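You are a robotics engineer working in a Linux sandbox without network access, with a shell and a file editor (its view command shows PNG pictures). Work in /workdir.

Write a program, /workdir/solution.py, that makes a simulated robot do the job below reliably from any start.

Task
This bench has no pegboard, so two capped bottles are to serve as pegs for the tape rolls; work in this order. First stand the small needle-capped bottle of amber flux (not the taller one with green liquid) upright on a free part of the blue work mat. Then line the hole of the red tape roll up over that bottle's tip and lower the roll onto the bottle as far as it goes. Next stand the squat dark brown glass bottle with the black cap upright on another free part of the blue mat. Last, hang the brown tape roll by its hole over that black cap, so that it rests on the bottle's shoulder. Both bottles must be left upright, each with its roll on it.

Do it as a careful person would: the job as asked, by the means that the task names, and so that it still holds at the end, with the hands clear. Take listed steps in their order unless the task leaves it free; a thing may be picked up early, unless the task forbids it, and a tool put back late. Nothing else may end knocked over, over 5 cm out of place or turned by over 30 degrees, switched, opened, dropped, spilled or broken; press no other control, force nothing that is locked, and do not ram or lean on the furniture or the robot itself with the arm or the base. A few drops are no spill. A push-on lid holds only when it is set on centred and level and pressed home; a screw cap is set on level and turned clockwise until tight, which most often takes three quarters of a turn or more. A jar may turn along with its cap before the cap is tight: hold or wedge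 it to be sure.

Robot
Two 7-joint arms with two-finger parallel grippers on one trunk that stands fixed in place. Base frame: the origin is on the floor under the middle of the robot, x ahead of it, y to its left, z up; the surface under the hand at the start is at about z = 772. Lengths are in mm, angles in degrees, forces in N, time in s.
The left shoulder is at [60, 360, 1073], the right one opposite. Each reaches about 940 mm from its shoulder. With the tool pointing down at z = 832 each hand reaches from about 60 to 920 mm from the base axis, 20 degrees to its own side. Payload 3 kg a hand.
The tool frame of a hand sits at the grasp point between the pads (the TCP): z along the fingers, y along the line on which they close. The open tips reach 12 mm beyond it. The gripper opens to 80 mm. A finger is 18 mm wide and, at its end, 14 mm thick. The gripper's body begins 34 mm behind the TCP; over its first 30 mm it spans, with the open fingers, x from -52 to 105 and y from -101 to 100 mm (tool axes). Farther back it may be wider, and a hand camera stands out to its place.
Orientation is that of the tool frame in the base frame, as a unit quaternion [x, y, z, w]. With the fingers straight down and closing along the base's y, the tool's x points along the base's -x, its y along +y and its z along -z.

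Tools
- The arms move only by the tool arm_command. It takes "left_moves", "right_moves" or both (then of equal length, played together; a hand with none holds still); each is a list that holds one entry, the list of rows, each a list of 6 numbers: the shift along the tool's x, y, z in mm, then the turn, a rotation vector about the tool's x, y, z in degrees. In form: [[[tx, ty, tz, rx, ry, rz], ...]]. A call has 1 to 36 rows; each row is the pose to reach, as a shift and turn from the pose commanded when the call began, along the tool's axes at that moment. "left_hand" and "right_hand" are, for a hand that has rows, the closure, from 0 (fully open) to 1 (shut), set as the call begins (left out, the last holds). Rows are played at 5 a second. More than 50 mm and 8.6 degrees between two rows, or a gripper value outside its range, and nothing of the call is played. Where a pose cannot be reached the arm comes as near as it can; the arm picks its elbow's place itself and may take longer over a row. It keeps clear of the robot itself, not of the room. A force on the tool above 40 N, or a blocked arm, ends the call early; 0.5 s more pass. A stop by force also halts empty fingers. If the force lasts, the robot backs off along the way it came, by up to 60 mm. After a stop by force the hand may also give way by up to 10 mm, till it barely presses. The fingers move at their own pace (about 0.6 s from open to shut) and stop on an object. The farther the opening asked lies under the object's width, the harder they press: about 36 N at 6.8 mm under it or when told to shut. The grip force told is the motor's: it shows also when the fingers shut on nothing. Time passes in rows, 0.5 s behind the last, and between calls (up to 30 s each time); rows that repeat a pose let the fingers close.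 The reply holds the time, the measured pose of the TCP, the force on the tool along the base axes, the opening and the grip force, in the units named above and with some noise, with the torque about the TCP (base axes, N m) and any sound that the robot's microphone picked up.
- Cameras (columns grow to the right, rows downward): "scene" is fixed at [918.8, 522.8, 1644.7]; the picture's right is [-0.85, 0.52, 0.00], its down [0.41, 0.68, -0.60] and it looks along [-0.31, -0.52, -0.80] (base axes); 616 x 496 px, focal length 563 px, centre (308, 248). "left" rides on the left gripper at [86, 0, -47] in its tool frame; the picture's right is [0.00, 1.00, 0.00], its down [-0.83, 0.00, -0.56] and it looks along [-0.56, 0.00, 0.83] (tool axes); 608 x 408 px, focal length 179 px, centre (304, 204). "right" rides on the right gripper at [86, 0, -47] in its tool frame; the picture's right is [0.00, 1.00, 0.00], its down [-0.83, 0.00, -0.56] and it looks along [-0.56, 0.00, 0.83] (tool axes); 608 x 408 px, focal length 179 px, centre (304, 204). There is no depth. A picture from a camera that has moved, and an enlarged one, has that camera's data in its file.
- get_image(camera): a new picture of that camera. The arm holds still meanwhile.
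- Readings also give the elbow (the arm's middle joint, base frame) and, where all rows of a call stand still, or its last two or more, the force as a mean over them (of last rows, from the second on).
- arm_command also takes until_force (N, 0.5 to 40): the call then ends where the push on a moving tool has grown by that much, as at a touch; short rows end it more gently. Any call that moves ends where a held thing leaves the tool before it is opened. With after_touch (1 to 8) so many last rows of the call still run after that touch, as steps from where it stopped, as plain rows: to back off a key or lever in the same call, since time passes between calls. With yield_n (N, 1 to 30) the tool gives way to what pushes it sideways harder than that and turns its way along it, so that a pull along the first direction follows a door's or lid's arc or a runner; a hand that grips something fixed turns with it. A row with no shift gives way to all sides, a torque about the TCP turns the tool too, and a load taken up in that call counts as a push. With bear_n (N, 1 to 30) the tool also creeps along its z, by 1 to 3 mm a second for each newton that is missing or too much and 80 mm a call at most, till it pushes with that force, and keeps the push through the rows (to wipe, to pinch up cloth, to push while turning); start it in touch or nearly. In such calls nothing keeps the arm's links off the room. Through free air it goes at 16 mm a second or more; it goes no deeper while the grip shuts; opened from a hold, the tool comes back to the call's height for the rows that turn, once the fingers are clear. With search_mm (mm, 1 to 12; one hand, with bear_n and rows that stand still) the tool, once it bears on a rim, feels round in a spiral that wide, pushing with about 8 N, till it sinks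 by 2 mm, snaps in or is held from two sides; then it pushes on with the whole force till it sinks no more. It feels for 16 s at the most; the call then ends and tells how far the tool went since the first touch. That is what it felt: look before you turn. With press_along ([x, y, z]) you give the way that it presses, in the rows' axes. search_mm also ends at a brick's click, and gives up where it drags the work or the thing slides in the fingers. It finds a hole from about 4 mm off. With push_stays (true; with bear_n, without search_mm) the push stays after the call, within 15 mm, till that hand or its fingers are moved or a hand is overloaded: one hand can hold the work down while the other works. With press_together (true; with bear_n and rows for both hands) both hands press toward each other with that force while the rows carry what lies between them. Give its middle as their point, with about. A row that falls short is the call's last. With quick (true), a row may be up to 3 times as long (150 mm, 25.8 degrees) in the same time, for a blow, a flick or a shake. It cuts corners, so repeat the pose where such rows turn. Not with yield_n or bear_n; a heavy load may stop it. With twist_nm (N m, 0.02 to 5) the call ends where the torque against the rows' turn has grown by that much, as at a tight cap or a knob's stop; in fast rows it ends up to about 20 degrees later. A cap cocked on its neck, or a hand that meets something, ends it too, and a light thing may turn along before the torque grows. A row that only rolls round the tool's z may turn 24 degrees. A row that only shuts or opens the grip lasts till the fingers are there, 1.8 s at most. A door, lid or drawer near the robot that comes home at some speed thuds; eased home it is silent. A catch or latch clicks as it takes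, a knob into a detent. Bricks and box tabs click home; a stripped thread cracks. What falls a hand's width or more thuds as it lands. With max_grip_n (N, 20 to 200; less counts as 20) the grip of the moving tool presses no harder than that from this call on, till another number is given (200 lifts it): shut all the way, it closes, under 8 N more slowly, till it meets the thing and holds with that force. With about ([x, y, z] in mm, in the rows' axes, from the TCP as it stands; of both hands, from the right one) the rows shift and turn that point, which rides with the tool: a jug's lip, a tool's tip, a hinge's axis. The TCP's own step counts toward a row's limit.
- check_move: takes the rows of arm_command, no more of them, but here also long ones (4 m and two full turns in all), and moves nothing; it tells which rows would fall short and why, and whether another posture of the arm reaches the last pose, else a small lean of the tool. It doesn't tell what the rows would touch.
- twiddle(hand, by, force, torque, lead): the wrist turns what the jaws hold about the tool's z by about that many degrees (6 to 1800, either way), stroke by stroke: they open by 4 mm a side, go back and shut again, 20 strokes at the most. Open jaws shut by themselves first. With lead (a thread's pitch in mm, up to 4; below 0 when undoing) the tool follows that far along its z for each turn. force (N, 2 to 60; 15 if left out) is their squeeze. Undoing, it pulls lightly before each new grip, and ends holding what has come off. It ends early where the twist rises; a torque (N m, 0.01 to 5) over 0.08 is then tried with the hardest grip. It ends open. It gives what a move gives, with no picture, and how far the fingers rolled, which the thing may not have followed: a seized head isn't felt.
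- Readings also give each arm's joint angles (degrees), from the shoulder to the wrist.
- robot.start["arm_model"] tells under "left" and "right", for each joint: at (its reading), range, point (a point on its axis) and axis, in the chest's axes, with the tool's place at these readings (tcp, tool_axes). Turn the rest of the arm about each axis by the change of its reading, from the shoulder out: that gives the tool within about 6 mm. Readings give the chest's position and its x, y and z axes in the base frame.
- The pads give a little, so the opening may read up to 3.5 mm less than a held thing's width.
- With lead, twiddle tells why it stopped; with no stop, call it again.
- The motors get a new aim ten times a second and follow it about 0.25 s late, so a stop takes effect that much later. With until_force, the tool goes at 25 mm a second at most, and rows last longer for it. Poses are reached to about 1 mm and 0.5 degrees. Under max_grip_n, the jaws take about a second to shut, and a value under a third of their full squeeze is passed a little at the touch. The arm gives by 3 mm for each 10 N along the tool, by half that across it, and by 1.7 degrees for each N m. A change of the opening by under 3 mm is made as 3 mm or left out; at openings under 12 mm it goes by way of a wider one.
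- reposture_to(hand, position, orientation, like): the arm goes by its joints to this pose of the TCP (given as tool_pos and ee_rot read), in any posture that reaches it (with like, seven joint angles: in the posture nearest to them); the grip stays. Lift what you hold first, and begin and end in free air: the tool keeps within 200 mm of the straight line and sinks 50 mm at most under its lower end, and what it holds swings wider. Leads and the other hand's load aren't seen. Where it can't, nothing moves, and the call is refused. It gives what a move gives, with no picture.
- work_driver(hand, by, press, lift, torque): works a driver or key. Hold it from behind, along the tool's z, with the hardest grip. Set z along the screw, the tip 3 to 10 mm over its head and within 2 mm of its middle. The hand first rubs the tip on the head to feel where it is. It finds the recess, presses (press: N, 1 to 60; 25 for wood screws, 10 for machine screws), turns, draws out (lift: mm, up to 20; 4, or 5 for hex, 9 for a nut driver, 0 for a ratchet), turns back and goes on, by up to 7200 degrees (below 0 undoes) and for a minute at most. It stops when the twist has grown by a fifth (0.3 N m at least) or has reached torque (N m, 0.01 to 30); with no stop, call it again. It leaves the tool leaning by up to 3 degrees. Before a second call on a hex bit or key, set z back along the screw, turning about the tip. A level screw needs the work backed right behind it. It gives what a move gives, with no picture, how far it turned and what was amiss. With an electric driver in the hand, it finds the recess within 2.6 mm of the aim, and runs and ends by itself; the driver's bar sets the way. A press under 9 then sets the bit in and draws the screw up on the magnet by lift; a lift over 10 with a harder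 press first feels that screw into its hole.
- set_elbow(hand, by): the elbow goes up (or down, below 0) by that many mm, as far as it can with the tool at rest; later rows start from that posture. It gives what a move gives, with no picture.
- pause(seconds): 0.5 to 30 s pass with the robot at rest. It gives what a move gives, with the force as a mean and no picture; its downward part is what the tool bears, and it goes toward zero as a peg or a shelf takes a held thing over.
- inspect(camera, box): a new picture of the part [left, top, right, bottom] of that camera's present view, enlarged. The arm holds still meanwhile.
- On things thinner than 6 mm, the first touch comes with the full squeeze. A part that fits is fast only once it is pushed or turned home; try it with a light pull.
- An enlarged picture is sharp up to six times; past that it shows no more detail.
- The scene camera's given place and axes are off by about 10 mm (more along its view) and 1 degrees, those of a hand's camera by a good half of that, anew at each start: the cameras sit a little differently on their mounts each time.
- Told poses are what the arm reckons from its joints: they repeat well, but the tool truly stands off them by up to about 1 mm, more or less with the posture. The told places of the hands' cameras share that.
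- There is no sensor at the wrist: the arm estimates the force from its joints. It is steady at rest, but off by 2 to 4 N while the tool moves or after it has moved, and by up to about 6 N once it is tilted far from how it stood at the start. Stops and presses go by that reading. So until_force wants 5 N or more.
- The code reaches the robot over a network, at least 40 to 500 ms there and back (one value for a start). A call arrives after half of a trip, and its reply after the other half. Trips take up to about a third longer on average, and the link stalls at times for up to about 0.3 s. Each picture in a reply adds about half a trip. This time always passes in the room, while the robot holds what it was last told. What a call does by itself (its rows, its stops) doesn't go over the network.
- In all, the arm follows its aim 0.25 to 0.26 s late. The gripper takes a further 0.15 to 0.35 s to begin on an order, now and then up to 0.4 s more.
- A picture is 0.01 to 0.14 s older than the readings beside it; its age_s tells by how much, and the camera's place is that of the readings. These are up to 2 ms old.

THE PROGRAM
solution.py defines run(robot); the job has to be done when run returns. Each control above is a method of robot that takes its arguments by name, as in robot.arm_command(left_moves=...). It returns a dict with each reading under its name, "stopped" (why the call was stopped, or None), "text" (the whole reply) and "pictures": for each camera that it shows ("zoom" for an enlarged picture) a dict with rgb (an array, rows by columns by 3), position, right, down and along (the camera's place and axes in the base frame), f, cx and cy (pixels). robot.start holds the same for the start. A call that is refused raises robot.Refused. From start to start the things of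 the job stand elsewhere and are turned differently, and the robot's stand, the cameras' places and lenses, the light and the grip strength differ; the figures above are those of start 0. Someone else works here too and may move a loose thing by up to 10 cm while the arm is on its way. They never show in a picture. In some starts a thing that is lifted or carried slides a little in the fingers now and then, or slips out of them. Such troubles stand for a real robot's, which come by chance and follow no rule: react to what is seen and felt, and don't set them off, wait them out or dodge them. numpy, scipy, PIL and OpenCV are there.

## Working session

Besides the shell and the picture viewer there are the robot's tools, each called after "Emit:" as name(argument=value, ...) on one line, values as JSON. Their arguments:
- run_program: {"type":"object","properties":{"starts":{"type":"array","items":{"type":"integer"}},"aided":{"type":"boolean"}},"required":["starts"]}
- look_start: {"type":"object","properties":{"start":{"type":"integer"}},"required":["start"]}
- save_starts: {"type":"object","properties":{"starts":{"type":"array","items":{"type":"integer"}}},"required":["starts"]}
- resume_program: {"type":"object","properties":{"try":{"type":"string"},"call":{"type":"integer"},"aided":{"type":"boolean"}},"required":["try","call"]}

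Start 0 reads:
time_s: 0.0
left_tool_pos: [518.7, 213.2, 1075.7]
left_ee_rot: [-0.001, 1.0, 0.0, -0.001]
left_wrist_force: [0.0, 0.0, 0.0]
left_torque: [0.0, 0.0, 0.0]
left_finger_gap: 80.1
left_grip_force: 0.2
left_joint angles: [10.7, -11.4, 6.7, 130.7, 1.5, 60.8, 16.6]
left_elbow: [76.0, 347.0, 1399.0]
right_tool_pos: [563.5, -191.0, 1073.7]
right_ee_rot: [0.001, 1.0, 0.0, 0.0]
right_wrist_force: [0.0, 0.0, 0.0]
right_torque: [0.0, 0.0, 0.0]
right_finger_gap: 80.1
right_grip_force: 0.1
right_joint angles: [13.1, -2.8, 5.4, 121.5, 0.3, 61.3, 18.4]
right_elbow: [123.0, -336.9, 1393.0]
chest position: [0.1, 0.2, 1073.0]
chest axes: [[1.0, -0.0002, 0.0], [0.0002, 1.0, 0.0], [0.0, 0.0, 1.0]]
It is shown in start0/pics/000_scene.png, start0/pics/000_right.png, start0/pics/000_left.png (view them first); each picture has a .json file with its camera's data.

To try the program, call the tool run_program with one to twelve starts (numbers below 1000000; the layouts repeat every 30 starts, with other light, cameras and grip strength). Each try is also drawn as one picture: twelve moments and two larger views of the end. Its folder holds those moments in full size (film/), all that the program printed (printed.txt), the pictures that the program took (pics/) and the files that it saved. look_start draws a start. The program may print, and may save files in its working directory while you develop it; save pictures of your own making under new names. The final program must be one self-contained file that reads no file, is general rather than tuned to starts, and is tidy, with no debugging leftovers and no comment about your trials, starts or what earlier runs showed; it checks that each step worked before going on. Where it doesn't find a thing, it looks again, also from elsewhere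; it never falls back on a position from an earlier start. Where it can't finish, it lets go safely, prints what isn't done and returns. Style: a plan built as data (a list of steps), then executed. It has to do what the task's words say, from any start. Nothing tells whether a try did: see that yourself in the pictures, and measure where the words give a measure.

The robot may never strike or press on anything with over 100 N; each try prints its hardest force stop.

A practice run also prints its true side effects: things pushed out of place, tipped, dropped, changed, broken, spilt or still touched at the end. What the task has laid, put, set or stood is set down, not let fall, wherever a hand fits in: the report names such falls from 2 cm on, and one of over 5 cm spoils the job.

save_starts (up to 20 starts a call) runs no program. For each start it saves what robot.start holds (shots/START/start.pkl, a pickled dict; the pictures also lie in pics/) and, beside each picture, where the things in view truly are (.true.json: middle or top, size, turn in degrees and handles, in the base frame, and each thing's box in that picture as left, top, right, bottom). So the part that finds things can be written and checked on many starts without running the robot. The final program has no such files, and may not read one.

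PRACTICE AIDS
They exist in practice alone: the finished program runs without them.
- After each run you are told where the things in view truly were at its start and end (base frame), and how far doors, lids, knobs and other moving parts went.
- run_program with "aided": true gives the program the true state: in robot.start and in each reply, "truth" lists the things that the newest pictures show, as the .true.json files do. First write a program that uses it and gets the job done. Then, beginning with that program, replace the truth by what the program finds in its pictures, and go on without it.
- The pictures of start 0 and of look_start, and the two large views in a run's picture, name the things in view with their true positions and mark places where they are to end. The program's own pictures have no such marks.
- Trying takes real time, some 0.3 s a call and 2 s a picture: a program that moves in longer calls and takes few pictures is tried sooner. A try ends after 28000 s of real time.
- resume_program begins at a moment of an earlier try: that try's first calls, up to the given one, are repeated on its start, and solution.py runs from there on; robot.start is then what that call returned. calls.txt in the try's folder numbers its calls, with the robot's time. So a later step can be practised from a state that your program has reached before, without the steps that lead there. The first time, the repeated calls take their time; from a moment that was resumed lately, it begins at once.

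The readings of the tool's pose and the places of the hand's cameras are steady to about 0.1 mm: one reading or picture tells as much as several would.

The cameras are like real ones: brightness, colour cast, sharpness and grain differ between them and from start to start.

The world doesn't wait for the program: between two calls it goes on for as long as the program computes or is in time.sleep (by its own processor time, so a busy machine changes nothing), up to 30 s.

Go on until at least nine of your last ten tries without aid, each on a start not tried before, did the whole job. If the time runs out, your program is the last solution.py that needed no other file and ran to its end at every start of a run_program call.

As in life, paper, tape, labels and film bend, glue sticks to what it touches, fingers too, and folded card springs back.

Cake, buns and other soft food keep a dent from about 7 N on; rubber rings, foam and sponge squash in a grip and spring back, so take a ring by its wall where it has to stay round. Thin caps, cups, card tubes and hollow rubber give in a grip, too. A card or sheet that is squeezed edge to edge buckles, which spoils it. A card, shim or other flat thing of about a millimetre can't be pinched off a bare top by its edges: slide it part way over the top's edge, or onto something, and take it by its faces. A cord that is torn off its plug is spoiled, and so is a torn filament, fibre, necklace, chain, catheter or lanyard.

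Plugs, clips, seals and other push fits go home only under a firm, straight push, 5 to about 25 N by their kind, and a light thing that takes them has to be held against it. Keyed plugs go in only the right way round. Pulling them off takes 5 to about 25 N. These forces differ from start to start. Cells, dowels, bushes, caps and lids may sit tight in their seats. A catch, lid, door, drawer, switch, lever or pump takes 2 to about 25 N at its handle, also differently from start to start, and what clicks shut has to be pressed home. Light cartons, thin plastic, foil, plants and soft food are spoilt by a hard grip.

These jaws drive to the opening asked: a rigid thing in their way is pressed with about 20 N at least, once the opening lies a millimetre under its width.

```bash
cd /workdir; ls -laR . | head -50; cat start0/pics/*.json; nproc; free -g; python3 -c "import cv2, scipy, numpy, PIL, sys; print(sys.version, cv2.__version__, scipy.__version__, numpy.__version__, PIL.__version__)"; pip list 2>/dev/null
```

```text
.:
total 16
drwxr-xr-x  4 agent agent 4096 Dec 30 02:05 .
drwxr-xr-x 22 root  root  4096 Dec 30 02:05 ..
drwxr-xr-x  2 agent agent 4096 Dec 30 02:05 pics
drwxr-xr-x  3 agent agent 4096 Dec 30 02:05 start0

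./pics:
total 8
drwxr-xr-x 2 agent agent 4096 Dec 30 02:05 .
drwxr-xr-x 4 agent agent 4096 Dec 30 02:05 ..

./start0:
total 12
drwxr-xr-x 3 agent agent 4096 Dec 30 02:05 .
drwxr-xr-x 4 agent agent 4096 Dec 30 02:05 ..
drwxr-xr-x 2 agent agent 4096 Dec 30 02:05 pics

./start0/pics:
total 1264
drwxr-xr-x 2 agent agent   4096 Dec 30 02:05 .
drwxr-xr-x 3 agent agent   4096 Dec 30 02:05 ..
-rw-r--r-- 1 agent agent    195 Jan  1  1970 000_left.json
-rw-r--r-- 1 agent agent 421419 Jan  1  1970 000_left.png
-rw-r--r-- 1 agent agent    196 Jan  1  1970 000_right.json
-rw-r--r-- 1 agent agent 355537 Jan  1  1970 000_right.png
-rw-r--r-- 1 agent agent    195 Jan  1  1970 000_scene.json
-rw-r--r-- 1 agent agent 492683 Jan  1  1970 000_scene.png
{"position": [433.0, 212.7, 1122.2], "right": [-0.0013, 1.0, -0.0011], "down": [0.8277, 0.0017, 0.5613], "along": [0.5613, -0.0002, -0.8277], "f": 179.0, "cx": 304.0, "cy": 204.0, "age_s": 0.098}{"position": [477.4, -191.0, 1120.9], "right": [0.0012, 1.0, -0.0013], "down": [0.8265, -0.0002, 0.5629], "along": [0.5629, -0.0017, -0.8265], "f": 179.0, "cx": 304.0, "cy": 204.0, "age_s": 0.081}{"position": [918.8, 522.8, 1644.7], "right": [-0.8549, 0.5189, 0.0], "down": [0.4137, 0.6816, -0.6036], "along": [-0.3132, -0.516, -0.7973], "f": 562.9, "cx": 308.0, "cy": 248.0, "age_s": 0.088}2
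               total        used        free      shared  buff/cache   available
Mem:               3           0           3           0           0           3
Swap:              0           0           0
3.13.15 (main, Aug  5 2026, 12:25:43) [GCC 15.3.0] 4.12.0 1.16.1 2.3.5 12.3.0
```

View /workdir/start0/pics/000_scene.png

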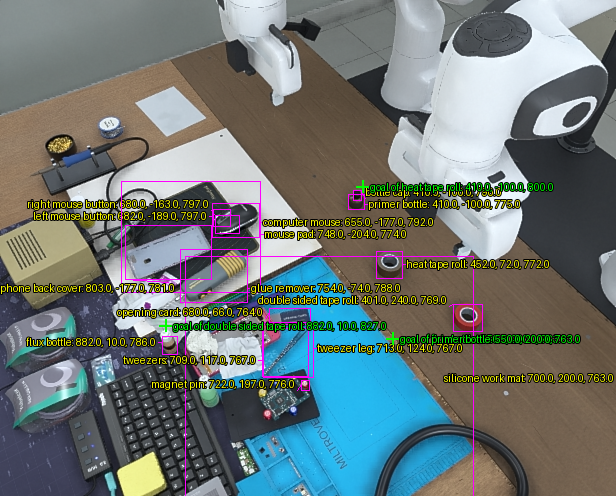

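View /workdir/start0/pics/000_right.png

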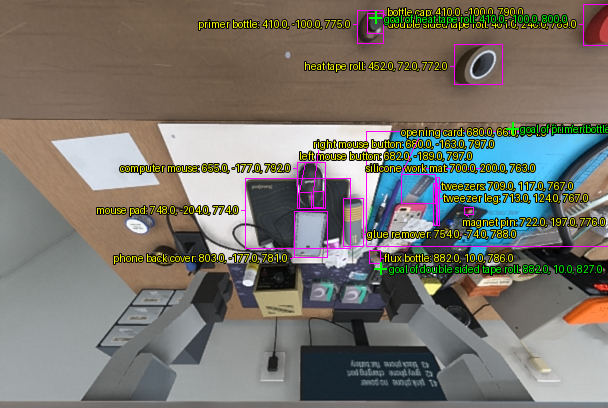

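View /workdir/start0/pics/000_left.png

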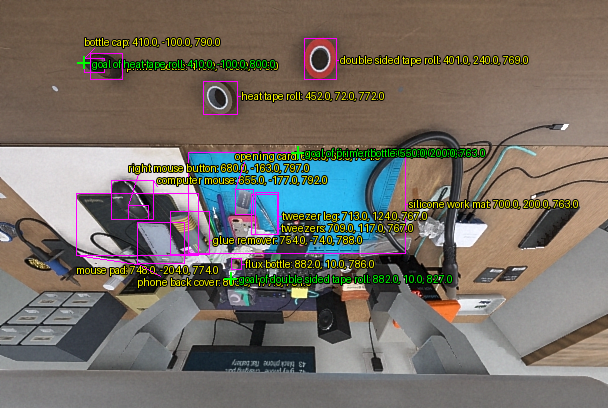

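Emit:
save_starts(starts=[0,1,2,3,4,5,6,7,8,9,10,11,12,13,14,15,16,17,18,19])

```text
shots/0: start.pkl, pics/000_scene.true.json, pics/000_right.true.json, pics/000_left.true.json
shots/1: start.pkl, pics/000_scene.true.json, pics/000_right.true.json, pics/000_left.true.json
shots/2: start.pkl, pics/000_scene.true.json, pics/000_right.true.json, pics/000_left.true.json
shots/3: start.pkl, pics/000_scene.true.json, pics/000_right.true.json, pics/000_left.true.json
shots/4: start.pkl, pics/000_scene.true.json, pics/000_right.true.json, pics/000_left.true.json
shots/5: start.pkl, pics/000_scene.true.json, pics/000_right.true.json, pics/000_left.true.json
shots/6: start.pkl, pics/000_scene.true.json, pics/000_right.true.json, pics/000_left.true.json
shots/7: start.pkl, pics/000_scene.true.json, pics/000_right.true.json, pics/000_left.true.json
shots/8: start.pkl, pics/000_scene.true.json, pics/000_right.true.json, pics/000_left.true.json
shots/9: start.pkl, pics/000_scene.true.json, pics/000_right.true.json, pics/000_left.true.json
shots/10: start.pkl, pics/000_scene.true.json, pics/000_right.true.json, pics/000_left.true.json
shots/11: start.pkl, pics/000_scene.true.json, pics/000_right.true.json, pics/000_left.true.json
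shots/12: start.pkl, pics/000_scene.true.json, pics/000_right.true.json, pics/000_left.true.json
shots/13: start.pkl, pics/000_scene.true.json, pics/000_right.true.json, pics/000_left.true.json
shots/14: start.pkl, pics/000_scene.true.json, pics/000_right.true.json, pics/000_left.true.json
shots/15: start.pkl, pics/000_scene.true.json, pics/000_right.true.json, pics/000_left.true.json
shots/16: start.pkl, pics/000_scene.true.json, pics/000_right.true.json, pics/000_left.true.json
shots/17: start.pkl, pics/000_scene.true.json, pics/000_right.true.json, pics/000_left.true.json
shots/18: start.pkl, pics/000_scene.true.json, pics/000_right.true.json, pics/000_left.true.json
shots/19: start.pkl, pics/000_scene.true.json, pics/000_right.true.json, pics/000_left.true.json
```

```bash
cd /workdir; ls -la shots/0 shots/0/pics; cat shots/0/pics/000_scene.true.json; echo; python3 -c "
import pickle
d=pickle.load(open('shots/0/start.pkl','rb'))
for k,v in d.items():
    if k=='pictures':
        for c,p in v.items(): print(c,{a:(b.shape if a=='rgb' else b) for a,b in p.items()})
    else: print(k,repr(v))
"
```

```text
shots/0:
total 2368
drwxr-xr-x  3 agent agent    4096 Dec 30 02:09 .
drwxr-xr-x 22 agent agent    4096 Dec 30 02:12 ..
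drwxr-xr-x  2 agent agent    4096 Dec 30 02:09 pics
-rw-r--r--  1 agent agent 2409636 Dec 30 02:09 start.pkl

shots/0/pics:
total 1244
drwxr-xr-x 2 agent agent   4096 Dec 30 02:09 .
drwxr-xr-x 3 agent agent   4096 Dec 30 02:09 ..
-rw-r--r-- 1 agent agent    195 Jan  1  1970 000_left.json
-rw-r--r-- 1 agent agent 419905 Jan  1  1970 000_left.png
-rw-r--r-- 1 agent agent   2754 Jan  1  1970 000_left.true.json
-rw-r--r-- 1 agent agent    196 Jan  1  1970 000_right.json
-rw-r--r-- 1 agent agent 339596 Jan  1  1970 000_right.png
-rw-r--r-- 1 agent agent   2813 Jan  1  1970 000_right.true.json
-rw-r--r-- 1 agent agent    195 Jan  1  1970 000_scene.json
-rw-r--r-- 1 agent agent 478843 Jan  1  1970 000_scene.png
-rw-r--r-- 1 agent agent   2822 Jan  1  1970 000_scene.true.json
{"time_s": 0.0, "things": [{"name": "flux bottle", "centre": [882.0, 10.0, 786.0], "size": [22.0, 22.0, 49.0], "yaw": -115.0, "tilt": 0, "foot_top_z": [762.0, 811.0], "box": [162, 336, 177, 354]}, {"name": "silicone work mat", "centre": [700.0, 200.0, 763.0], "size": [450.0, 300.0, 7.0], "yaw": -90.0, "tilt": 0, "foot_top_z": [760.0, 767.0], "box": [185, 256, 473, 496]}, {"name": "double sided tape roll", "centre": [401.0, 240.0, 769.0], "size": [48.0, 48.0, 18.0], "yaw": 140.0, "tilt": 0, "foot_top_z": [760.0, 778.0], "box": [453, 304, 482, 331]}, {"name": "primer bottle", "centre": [410.0, -100.0, 775.0], "size": [31.0, 31.0, 30.0], "yaw": -90.0, "tilt": 0, "foot_top_z": [760.0, 790.0], "box": [348, 194, 364, 209]}, {"name": "heat tape roll", "centre": [452.0, 72.0, 772.0], "size": [48.0, 48.0, 24.0], "yaw": 85.0, "tilt": 0, "foot_top_z": [760.0, 784.0], "box": [376, 251, 402, 278]}, {"name": "computer mouse", "centre": [655.0, -177.0, 792.0], "size": [98.0, 53.0, 34.0], "yaw": 4.0, "tilt": 0, "foot_top_z":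 [775.0, 809.0], "box": [212, 203, 259, 237]}, {"name": "left mouse button", "centre": [682.0, -189.0, 797.0], "moves": "slides", "axis": [0.0, 0.0, -1.0], "now": -0.0, "shut_open": [0.0, 1.0], "box": [213, 209, 230, 226]}, {"name": "right mouse button", "centre": [680.0, -163.0, 797.0], "moves": "slides", "axis": [0.0, 0.0, -1.0], "now": -0.0, "shut_open": [0.0, 1.0], "box": [215, 215, 239, 233]}, {"name": "bottle cap", "centre": [410.0, -100.0, 790.0], "size": [17.0, 17.0, 13.0], "yaw": -90.0, "tilt": 0, "foot_top_z": [784.0, 797.0], "box": [353, 190, 361, 200]}, {"name": "mouse pad", "centre": [748.0, -204.0, 774.0], "size": [223.0, 206.0, 3.0], "yaw": -89.0, "tilt": 0, "foot_top_z": [772.0, 775.0], "box": [121, 181, 260, 292]}, {"name": "magnet pin", "centre": [722.0, 197.0, 776.0], "size": [13.0, 13.0, 10.0], "yaw": -86.0, "tilt": 0, "foot_top_z": [771.0, 782.0], "box": [301, 380, 309, 390]}, {"name": "glue remover", "centre": [754.0, -74.0, 788.0], "size": [130.0, 41.0, 28.0], "yaw": 9.0, "tilt": 4, "foot_top_z": [772.0, 804.0], "box": [180, 249, 247, 302]}, {"name": "tweezer leg", "centre": [713.0, 124.0, 767.0], "moves": "turns", "axis": [-0.09, 0.14, 0.99], "pivot": [751.0, 136.0, 769.0], "now": -0.0, "shut_open": [0.0, 5.0], "box": [263, 324, 313, 377]}, {"name": "tweezers", "centre": [709.0, 117.0, 767.0], "size": [135.0, 6.0, 5.0], "yaw": -159.0, "tilt": 10, "foot_top_z": [762.0, 773.0], "box": [262, 322, 308, 376]}, {"name": "phone back cover", "centre": [803.0, -177.0, 781.0], "size": [74.0, 154.0, 5.0], "yaw": -94.0, "tilt": 0, "foot_top_z": [778.0, 783.0], "box": [125, 225, 211, 279]}, {"name": "opening card", "centre": [680.0, 66.0, 764.0], "size": [84.0, 30.0, 1.0], "yaw": -20.0, "tilt": 0, "foot_top_z": [764.0, 765.0], "box": [269, 308, 310, 328]}]}
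stopped None
text 'time_s: 0.0\nleft_tool_pos: [518.7, 213.2, 1075.7]\nleft_ee_rot: [-0.001, 1.0, 0.0, -0.001]\nleft_wrist_force: [0.0, 0.0, 0.0]\nleft_torque: [0.0, 0.0, 0.0]\nleft_finger_gap: 80.1\nleft_grip_force: 0.2\nleft_joint angles: [10.7, -11.4, 6.7, 130.7, 1.5, 60.8, 16.6]\nleft_elbow: [76.0, 347.0, 1399.0]\nright_tool_pos: [563.5, -191.0, 1073.7]\nright_ee_rot: [0.001, 1.0, 0.0, 0.0]\nright_wrist_force: [0.0, 0.0, 0.0]\nright_torque: [0.0, 0.0, 0.0]\nright_finger_gap: 80.1\nright_grip_force: 0.1\nright_joint angles: [13.1, -2.8, 5.4, 121.5, 0.3, 61.3, 18.4]\nright_elbow: [123.0, -336.9, 1393.0]\nchest position: [0.1, 0.2, 1073.0]\nchest axes: [[1.0, -0.0002, 0.0], [0.0002, 1.0, 0.0], [0.0, 0.0, 1.0]]'
time_s 0.0
left_tool_pos [518.7, 213.2, 1075.7]
left_ee_rot [-0.001, 1.0, 0.0, -0.001]
left_wrist_force [0.0, 0.0, 0.0]
left_torque [0.0, 0.0, 0.0]
left_finger_gap 80.1
left_grip_force 0.2
left_joint angles [10.7, -11.4, 6.7, 130.7, 1.5, 60.8, 16.6]
left_elbow [76.0, 347.0, 1399.0]
right_tool_pos [563.5, -191.0, 1073.7]
right_ee_rot [0.001, 1.0, 0.0, 0.0]
right_wrist_force [0.0, 0.0, 0.0]
right_torque [0.0, 0.0, 0.0]
right_finger_gap 80.1
right_grip_force 0.1
right_joint angles [13.1, -2.8, 5.4, 121.5, 0.3, 61.3, 18.4]
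right_elbow [123.0, -336.9, 1393.0]
chest position [0.1, 0.2, 1073.0]
chest axes [[1.0, -0.0002, 0.0], [0.0002, 1.0, 0.0], [0.0, 0.0, 1.0]]
scene {'position': array([ 918.8,  522.8, 1644.7]), 'right': array([-0.8549,  0.5189,  0.    ]), 'down': array([ 0.4137,  0.6816, -0.6036]), 'along': array([-0.3132, -0.516 , -0.7973]), 'f': 562.9, 'cx': 308.0, 'cy': 248.0, 'age_s': 0.088, 'rgb': (496, 616, 3)}
right {'position': array([ 477.4, -191. , 1120.9]), 'right': array([ 0.0012,  1.    , -0.0013]), 'down': array([ 8.265e-01, -2.000e-04,  5.629e-01]), 'along': array([ 0.5629, -0.0017, -0.8265]), 'f': 179.0, 'cx': 304.0, 'cy': 204.0, 'age_s': 0.081, 'rgb': (408, 608, 3)}
left {'position': array([ 433. ,  212.7, 1122.2]), 'right': array([-0.0013,  1.    , -0.0011]), 'down': array([0.8277, 0.0017, 0.5613]), 'along': array([ 5.613e-01, -2.000e-04, -8.277e-01]), 'f': 179.0, 'cx': 304.0, 'cy': 204.0, 'age_s': 0.098, 'rgb': (408, 608, 3)}
arm_model {'left': {'at': [10.7, -11.42, 6.72, 130.68, 1.54, 60.79, 16.63], 'range': [[-164.0, 164.0], [-99.0, 99.0], [-164.0, 164.0], [6.0, 174.0], [-164.0, 164.0], [-33.0, 179.0], [-209.0, 119.0]], 'point': [[60.0, 360.0, 0.0], [60.0, 360.0, 0.0], [-1.5, 371.6, 309.7], [75.6, 347.2, 326.0], [434.7, 238.3, 209.8], [434.7, 238.3, 209.8], [518.8, 213.3, 102.6]], 'axis': [[0.0, 0.0, -1.0], [0.1857, 0.9826, 0.0], [0.1946, -0.0368, -0.9802], [0.2972, 0.9545, 0.0232], [-0.8357, 0.2483, 0.4898], [0.2847, 0.9586, -0.0003], [0.0021, -0.0004, 1.0]], 'slides': [False, False, False, False, False, False, False], 'tcp': [518.6, 213.3, 2.6], 'tool_axes': [[-1.0, -0.0016, 0.0021], [-0.0016, 1.0, 0.0004], [-0.0021, 0.0004, -1.0]]}, 'right': {'at': [13.09, -2.84, 5.39, 121.51, 0.3, 61.32, 18.38], 'range': [[-164.0, 164.0], [-99.0, 99.0], [-164.0, 164.0], [6.0, 174.0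], [-164.0, 164.0], [-33.0, 179.0], [-209.0, 119.0]], 'point': [[60.0, -360.0, 0.0], [60.0, -360.0, 0.0], [44.7, -363.5, 315.6], [122.9, -337.4, 319.7], [480.1, -218.7, 207.7], [480.1, -218.7, 207.7], [563.7, -191.0, 100.7]], 'axis': [[0.0, 0.0, 1.0], [-0.2264, 0.974, 0.0], [-0.0483, -0.0112, 0.9988], [-0.3168, 0.9485, -0.0047], [0.8328, 0.2758, -0.48], [-0.3144, 0.9493, 0.0], [-0.0001, 0.0, -1.0]], 'slides': [False, False, False, False, False, False, False], 'tcp': [563.7, -191.0, 0.7], 'tool_axes': [[-1.0, 0.0011, 0.0001], [0.0011, 1.0, 0.0], [-0.0001, 0.0, -1.0]]}}
```

View /workdir/shots/0/pics/000_scene.png

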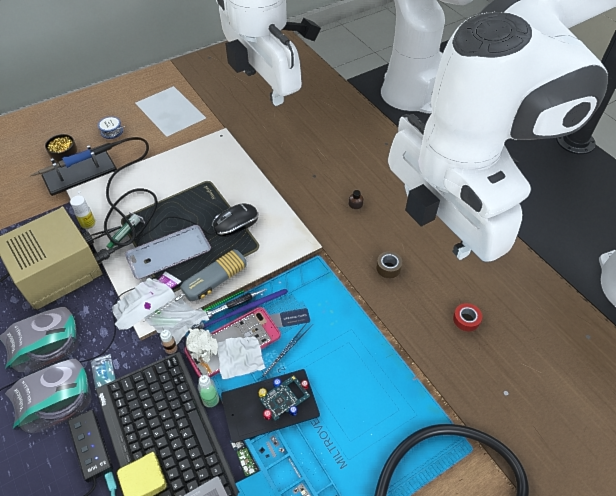

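Emit:
save_starts(starts=[20,21,22,23,24,25,26,27,28,29,30,31,32,33,34,35,36,37,38,39])

```text
shots/20: start.pkl, pics/000_scene.true.json, pics/000_right.true.json, pics/000_left.true.json
shots/21: start.pkl, pics/000_scene.true.json, pics/000_right.true.json, pics/000_left.true.json
shots/22: start.pkl, pics/000_scene.true.json, pics/000_right.true.json, pics/000_left.true.json
shots/23: start.pkl, pics/000_scene.true.json, pics/000_right.true.json, pics/000_left.true.json
shots/24: start.pkl, pics/000_scene.true.json, pics/000_right.true.json, pics/000_left.true.json
shots/25: start.pkl, pics/000_scene.true.json, pics/000_right.true.json, pics/000_left.true.json
shots/26: start.pkl, pics/000_scene.true.json, pics/000_right.true.json, pics/000_left.true.json
shots/27: start.pkl, pics/000_scene.true.json, pics/000_right.true.json, pics/000_left.true.json
shots/28: start.pkl, pics/000_scene.true.json, pics/000_right.true.json, pics/000_left.true.json
shots/29: start.pkl, pics/000_scene.true.json, pics/000_right.true.json, pics/000_left.true.json
shots/30: start.pkl, pics/000_scene.true.json, pics/000_right.true.json, pics/000_left.true.json
shots/31: start.pkl, pics/000_scene.true.json, pics/000_right.true.json, pics/000_left.true.json
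shots/32: start.pkl, pics/000_scene.true.json, pics/000_right.true.json, pics/000_left.true.json
shots/33: start.pkl, pics/000_scene.true.json, pics/000_right.true.json, pics/000_left.true.json
shots/34: start.pkl, pics/000_scene.true.json, pics/000_right.true.json, pics/000_left.true.json
shots/35: start.pkl, pics/000_scene.true.json, pics/000_right.true.json, pics/000_left.true.json
shots/36: start.pkl, pics/000_scene.true.json, pics/000_right.true.json, pics/000_left.true.json
shots/37: start.pkl, pics/000_scene.true.json, pics/000_right.true.json, pics/000_left.true.json
shots/38: start.pkl, pics/000_scene.true.json, pics/000_right.true.json, pics/000_left.true.json
shots/39: start.pkl, pics/000_scene.true.json, pics/000_right.true.json, pics/000_left.true.json
```

```bash
cd /workdir; cat > tab.py <<'E'
import json,pickle,glob,os
for s in sorted(int(x) for x in os.listdir('shots')):
    T={}
    for c in ['scene','left','right']:
        for t in json.load(open(f'shots/{s}/pics/000_{c}.true.json'))['things']:
            T.setdefault(t['name'],t); T[t['name']].setdefault('cams',[]).append(c[0])
    d=pickle.load(open(f'shots/{s}/start.pkl','rb'))
    o=f'{s:3d} '
    for n in ['flux bottle','double sided tape roll','primer bottle','heat tape roll','silicone work mat']:
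        t=T.get(n)
        o+= f"{n[:4]} {[int(v) for v in t['centre']]} t{t['tilt']} {''.join(t['cams'])}| " if t else n+' none | '
    print(o, T['silicone work mat']['yaw'], d['left_tool_pos'], d['right_tool_pos'], d['pictures']['scene']['position'],d['pictures']['scene']['f'],d['pictures']['left']['f'])
E
python3 tab.py
```

```text
  0 flux [882, 10, 786] t0 slr| doub [401, 240, 769] t0 slr| prim [410, -100, 775] t0 slr| heat [452, 72, 772] t0 slr| sili [700, 200, 763] t0 slr|  -90.0 [518.7, 213.2, 1075.7] [563.5, -191.0, 1073.7] [ 918.8  522.8 1644.7] 562.9 179.0
  1 flux [882, 10, 786] t0 slr| doub [476, 156, 769] t0 slr| prim [410, -100, 775] t0 slr| heat [306, 78, 772] t0 slr| sili [700, 200, 763] t0 slr|  -90.0 [614.1, 275.2, 1087.9] [568.8, -244.3, 1032.0] [1159.5 -141.4 1514.5] 513.6 179.0
  2 flux [882, -90, 786] t0 slr| doub [310, -26, 769] t0 slr| prim [410, -200, 775] t0 slr| heat [498, -93, 772] t0 slr| sili [700, 100, 763] t0 slr|  -90.0 [641.6, 132.5, 1038.0] [517.0, -321.9, 1100.3] [1014.8 -463.1 1482.6] 601.0 179.0
  3 flux [882, -40, 786] t0 slr| doub [456, 74, 769] t0 slr| prim [410, -150, 775] t0 slr| heat [458, -51, 772] t0 slr| sili [700, 150, 763] t0 slr|  -90.0 [543.4, 206.0, 1081.7] [547.9, -332.4, 1057.0] [1186.9  348.4 1388.3] 605.2 179.0
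  4 flux [882, -40, 786] t0 slr| doub [411, 201, 769] t0 slr| prim [410, -150, 775] t0 slr| heat [446, 47, 772] t0 slr| sili [700, 150, 763] t0 slr|  -90.0 [466.0, 244.0, 1028.4] [637.5, -232.8, 1095.7] [ 817.5  552.1 1636.2] 521.5 179.0
  5 flux [882, -40, 786] t0 slr| doub [427, 202, 769] t0 slr| prim [410, -150, 775] t0 slr| heat [376, 2, 772] t0 slr| sili [700, 150, 763] t0 slr|  -90.0 [505.4, 270.4, 1128.5] [515.3, -198.5, 1032.9] [ 956.3  597.5 1546.9] 566.3 179.0
  6 flux [882, -90, 786] t0 slr| doub [392, 94, 769] t0 slr| prim [410, -200, 775] t0 slr| heat [482, -107, 772] t0 slr| sili [700, 100, 763] t0 slr|  -90.0 [481.4, 180.6, 1124.9] [546.7, -282.8, 1058.9] [1090.7  482.1 1428. ] 616.6 179.0
  7 flux [882, -40, 786] t0 slr| doub [500, 34, 769] t0 slr| prim [410, -150, 775] t0 slr| heat [341, 10, 772] t0 slr| sili [700, 150, 763] t0 slr|  -90.0 [497.9, 209.3, 1104.8] [556.4, -263.8, 1021.2] [ 915.   471.7 1611.5] 526.6 179.0
  8 flux [882, 10, 786] t0 slr| doub [346, 121, 769] t0 slr| prim [410, -100, 775] t0 slr| heat [432, 71, 772] t0 slr| sili [700, 200, 763] t0 slr|  -90.0 [515.2, 257.0, 1100.0] [630.3, -300.7, 1046.1] [1205.2  358.2 1397.3] 591.5 179.0
  9 flux [882, -90, 786] t0 slr| doub [470, 103, 769] t0 slr| prim [410, -200, 775] t0 slr| heat [345, -52, 772] t0 slr| sili [700, 100, 763] t0 slr|  -90.0 [636.6, 252.4, 1098.9] [575.2, -352.5, 1072.9] [ 164.8  624.1 1390.9] 563.7 179.0
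 10 flux [882, -40, 786] t0 slr| doub [365, 77, 769] t0 slr| prim [410, -150, 775] t0 slr| heat [315, -83, 772] t0 slr| sili [700, 150, 763] t0 slr|  -90.0 [586.2, 186.2, 1124.2] [497.8, -298.3, 1064.6] [1041.  -447.5 1444.3] 600.3 179.0
 11 flux [882, -40, 786] t0 slr| doub [506, 102, 769] t0 slr| prim [410, -150, 775] t0 slr| heat [444, -35, 772] t0 slr| sili [700, 150, 763] t0 slr|  -90.0 [625.6, 207.5, 1045.4] [582.7, -288.7, 1074.9] [ 983.3 -165.1 1658.2] 490.7 179.0
 12 flux [882, 10, 786] t0 slr| doub [474, 207, 769] t0 slr| prim [410, -100, 775] t0 slr| heat [502, -8, 772] t0 slr| sili [700, 200, 763] t0 slr|  -90.0 [477.2, 208.3, 1038.4] [563.2, -236.5, 1077.5] [1022.8  751.5 1862.1] 681.4 179.0
 13 flux [882, 10, 786] t0 slr| doub [399, 119, 769] t0 slr| prim [410, -100, 775] t0 slr| heat [303, 61, 772] t0 slr| sili [700, 200, 763] t0 slr|  -90.0 [498.9, 184.8, 1119.5] [482.8, -220.1, 1021.3] [1188.1 -219.5 1438.9] 547.9 179.0
 14 flux [882, -40, 786] t0 slr| doub [440, 71, 769] t0 slr| prim [410, -150, 775] t0 slr| heat [341, 3, 772] t0 slr| sili [700, 150, 763] t0 slr|  -90.0 [548.2, 258.9, 1027.8] [567.1, -216.2, 1024.6] [ 997.1  284.9 1671.1] 554.9 179.0
 15 flux [882, -40, 786] t0 slr| doub [443, 183, 769] t0 slr| prim [410, -150, 775] t0 slr| heat [351, -5, 772] t0 slr| sili [700, 150, 763] t0 slr|  -90.0 [579.3, 221.3, 1124.1] [625.3, -304.2, 1033.3] [1153.2  314.  1482. ] 567.6 179.0
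 16 flux [882, -40, 786] t0 slr| doub [362, 54, 769] t0 slr| prim [410, -150, 775] t0 slr| heat [489, -67, 772] t0 slr| sili [700, 150, 763] t0 slr|  -90.0 [515.9, 193.2, 1091.8] [548.5, -290.9, 1042.5] [ 950.5  419.  1602.8] 526.7 179.0
 17 flux [882, -40, 786] t0 slr| doub [384, 65, 769] t0 slr| prim [410, -150, 775] t0 slr| heat [293, -29, 772] t0 slr| sili [700, 150, 763] t0 slr|  -90.0 [581.7, 212.3, 1026.4] [585.8, -343.7, 1073.4] [  39.  -557.  1352.6] 681.4 179.0
 18 flux [882, -40, 786] t0 slr| doub [360, 159, 769] t0 slr| prim [410, -150, 775] t0 slr| heat [381, 21, 772] t0 slr| sili [700, 150, 763] t0 slr|  -90.0 [505.9, 230.4, 1032.7] [516.5, -245.6, 1051.8] [ 274.3  580.9 1617. ] 549.4 179.0
 19 flux [882, -40, 786] t0 slr| doub [432, 137, 769] t0 slr| prim [410, -150, 775] t0 slr| heat [342, -53, 772] t0 slr| sili [700, 150, 763] t0 slr|  -90.0 [651.6, 216.4, 1069.7] [469.0, -252.2, 1081.5] [ 464.5  670.9 1575.1] 554.2 179.0
 20 flux [882, -40, 786] t0 slr| doub [478, -11, 769] t0 slr| prim [410, -150, 775] t0 slr| heat [303, -67, 772] t0 slr| sili [700, 150, 763] t0 slr|  -90.0 [492.8, 204.4, 1082.0] [532.4, -309.6, 1051.0] [ 951.  -247.4 1642.3] 510.9 179.0
 21 flux [882, -90, 786] t0 slr| doub [303, -44, 769] t0 slr| prim [410, -200, 775] t0 slr| heat [467, -119, 772] t0 slr| sili [700, 100, 763] t0 slr|  -90.0 [631.3, 130.0, 1069.8] [525.0, -354.5, 1069.2] [ 916.4 -561.7 1472.4] 621.7 179.0
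 22 flux [882, -40, 786] t0 slr| doub [330, 110, 769] t0 slr| prim [410, -150, 775] t0 slr| heat [473, -72, 772] t0 slr| sili [700, 150, 763] t0 slr|  -90.0 [470.4, 227.2, 1094.5] [472.6, -245.7, 1053.9] [ 872.5  578.7 1570. ] 536.8 179.0
 23 flux [882, 10, 786] t0 slr| doub [357, 113, 769] t0 slr| prim [410, -100, 775] t0 slr| heat [394, -28, 772] t0 slr| sili [700, 200, 763] t0 slr|  -90.0 [548.5, 283.7, 1084.4] [544.8, -203.6, 1118.2] [1140.   442.5 1492.7] 621.8 179.0
 24 flux [882, 10, 786] t0 slr| doub [501, 199, 769] t0 slr| prim [410, -100, 775] t0 slr| heat [321, 41, 772] t0 slr| sili [700, 200, 763] t0 slr|  -90.0 [473.4, 205.0, 1101.1] [477.6, -218.4, 1088.6] [1198.6  378.4 1456.7] 594.3 179.0
 25 flux [882, -90, 786] t0 slr| doub [363, 164, 769] t0 slr| prim [410, -200, 775] t0 slr| heat [414, -33, 772] t0 slr| sili [700, 100, 763] t0 slr|  -90.0 [636.8, 252.0, 1115.6] [606.4, -345.1, 1124.9] [ 919.7 -596.  1444.5] 528.5 179.0
 26 flux [882, -40, 786] t0 slr| doub [367, 6, 769] t0 slr| prim [410, -150, 775] t0 slr| heat [474, -22, 772] t0 slr| sili [700, 150, 763] t0 slr|  -90.0 [506.6, 208.1, 1108.4] [616.0, -304.6, 1120.1] [ 988.7 -162.9 1650.1] 488.9 179.0
 27 flux [882, 10, 786] t0 slr| doub [362, 137, 769] t0 slr| prim [410, -100, 775] t0 slr| heat [311, -28, 772] t0 slr| sili [700, 200, 763] t0 slr|  -90.0 [563.0, 216.0, 1063.0] [587.1, -187.7, 1050.4] [1150.8   95.4 1582.7] 557.1 179.0
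 28 flux [882, -40, 786] t0 slr| doub [490, 105, 769] t0 slr| prim [410, -150, 775] t0 slr| heat [467, 16, 772] t0 slr| sili [700, 150, 763] t0 slr|  -90.0 [564.5, 160.6, 1091.1] [474.4, -275.6, 1078.3] [ 955.2  628.2 1442. ] 564.7 179.0
 29 flux [882, -40, 786] t0 slr| doub [344, 39, 769] t0 slr| prim [410, -150, 775] t0 slr| heat [330, -50, 772] t0 slr| sili [700, 150, 763] t0 slr|  -90.0 [566.3, 208.3, 1055.3] [534.0, -304.8, 1109.6] [1126.1  905.4 1541.3] 681.4 179.0
 30 flux [882, 10, 786] t0 slr| doub [401, 240, 769] t0 slr| prim [410, -100, 775] t0 slr| heat [452, 72, 772] t0 slr| sili [700, 200, 763] t0 slr|  -90.0 [507.7, 255.2, 1121.6] [552.5, -243.4, 1060.6] [1203.6 -100.1 1481.9] 519.4 179.0
 31 flux [882, 10, 786] t0 slr| doub [476, 156, 769] t0 slr| prim [410, -100, 775] t0 slr| heat [306, 78, 772] t0 slr| sili [700, 200, 763] t0 slr|  -90.0 [508.8, 212.3, 1022.5] [585.6, -224.5, 1025.8] [1206.9  269.  1488.5] 545.2 179.0
 32 flux [882, -90, 786] t0 slr| doub [310, -26, 769] t0 slr| prim [410, -200, 775] t0 slr| heat [498, -93, 772] t0 slr| sili [700, 100, 763] t0 slr|  -90.0 [589.7, 106.6, 1051.3] [414.2, -313.0, 1128.5] [ 915.  -418.8 1590. ] 604.3 179.0
 33 flux [882, -40, 786] t0 slr| doub [456, 74, 769] t0 slr| prim [410, -150, 775] t0 slr| heat [458, -51, 772] t0 slr| sili [700, 150, 763] t0 slr|  -90.0 [557.3, 243.4, 1076.3] [567.1, -226.6, 1097.1] [ 609.2 -694.6 1368.6] 449.7 179.0
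 34 flux [882, -40, 786] t0 slr| doub [411, 201, 769] t0 slr| prim [410, -150, 775] t0 slr| heat [446, 47, 772] t0 slr| sili [700, 150, 763] t0 slr|  -90.0 [575.8, 281.2, 1084.5] [582.4, -308.6, 1030.2] [1143.5 -383.8 1398.5] 582.0 179.0
 35 flux [882, -40, 786] t0 slr| doub [427, 202, 769] t0 slr| prim [410, -150, 775] t0 slr| heat [376, 2, 772] t0 slr| sili [700, 150, 763] t0 slr|  -90.0 [558.1, 177.3, 1124.2] [613.0, -274.6, 1115.4] [ 950.8  359.6 1650.9] 533.7 179.0
 36 flux [882, -90, 786] t0 slr| doub [392, 94, 769] t0 slr| prim [410, -200, 775] t0 slr| heat [482, -107, 772] t0 slr| sili [700, 100, 763] t0 slr|  -90.0 [562.3, 157.3, 1026.9] [490.0, -296.5, 1112.2] [ 951.8 -320.  1629.1] 517.6 179.0
 37 flux [882, -40, 786] t0 slr| doub [500, 34, 769] t0 slr| prim [410, -150, 775] t0 slr| heat [341, 10, 772] t0 slr| sili [700, 150, 763] t0 slr|  -90.0 [474.1, 216.0, 1082.8] [587.5, -302.6, 1031.0] [1179.9  272.3 1463.9] 554.4 179.0
 38 flux [882, 10, 786] t0 slr| doub [346, 121, 769] t0 slr| prim [410, -100, 775] t0 slr| heat [432, 71, 772] t0 slr| sili [700, 200, 763] t0 slr|  -90.0 [455.6, 238.5, 1087.3] [653.4, -201.4, 1026.3] [ 848.1  527.1 1665.8] 510.9 179.0
 39 flux [882, -90, 786] t0 slr| doub [470, 103, 769] t0 slr| prim [410, -200, 775] t0 slr| heat [345, -52, 772] t0 slr| sili [700, 100, 763] t0 slr|  -90.0 [612.3, 171.2, 1032.0] [517.3, -342.4, 1046.9] [1180.   122.7 1494.2] 515.8 179.0
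```

```bash
cd /workdir; mkdir -p v; cat > mont.py <<'E'
import sys
from PIL import Image, ImageDraw
def mont(paths,out,cols=3,scale=1,labels=None):
    ims=[Image.open(p).convert('RGB') if isinstance(p,str) else Image.fromarray(p) for p in paths]
    w=max(i.width for i in ims);h=max(i.height for i in ims)
    w=int(w*scale);h=int(h*scale)
    rows=(len(ims)+cols-1)//cols
    M=Image.new('RGB',(w*cols,h*rows))
    for k,i in enumerate(ims):
        i=i.resize((int(i.width*scale),int(i.height*scale)),Image.LANCZOS)
        d=ImageDraw.Draw(i)
        l=labels[k] if labels else (paths[k][-40:] if isinstance(paths[k],str) else str(k))
        d.text((2,2),l,fill=(255,255,0),stroke_width=1,stroke_fill=(0,0,0))
        M.paste(i,((k%cols)*w,(k//cols)*h))
    M.save(out)
if __name__=='__main__':
    mont(sys.argv[4:],sys.argv[1],int(sys.argv[2]),float(sys.argv[3]))
E
python3 mont.py v/a.png 3 1 shots/{1,2,3,9,17,33}/pics/000_scene.png; python3 mont.py v/b.png 3 1 shots/{1,2,3,9,17,33}/pics/000_left.png
```

```text
(no output)
```

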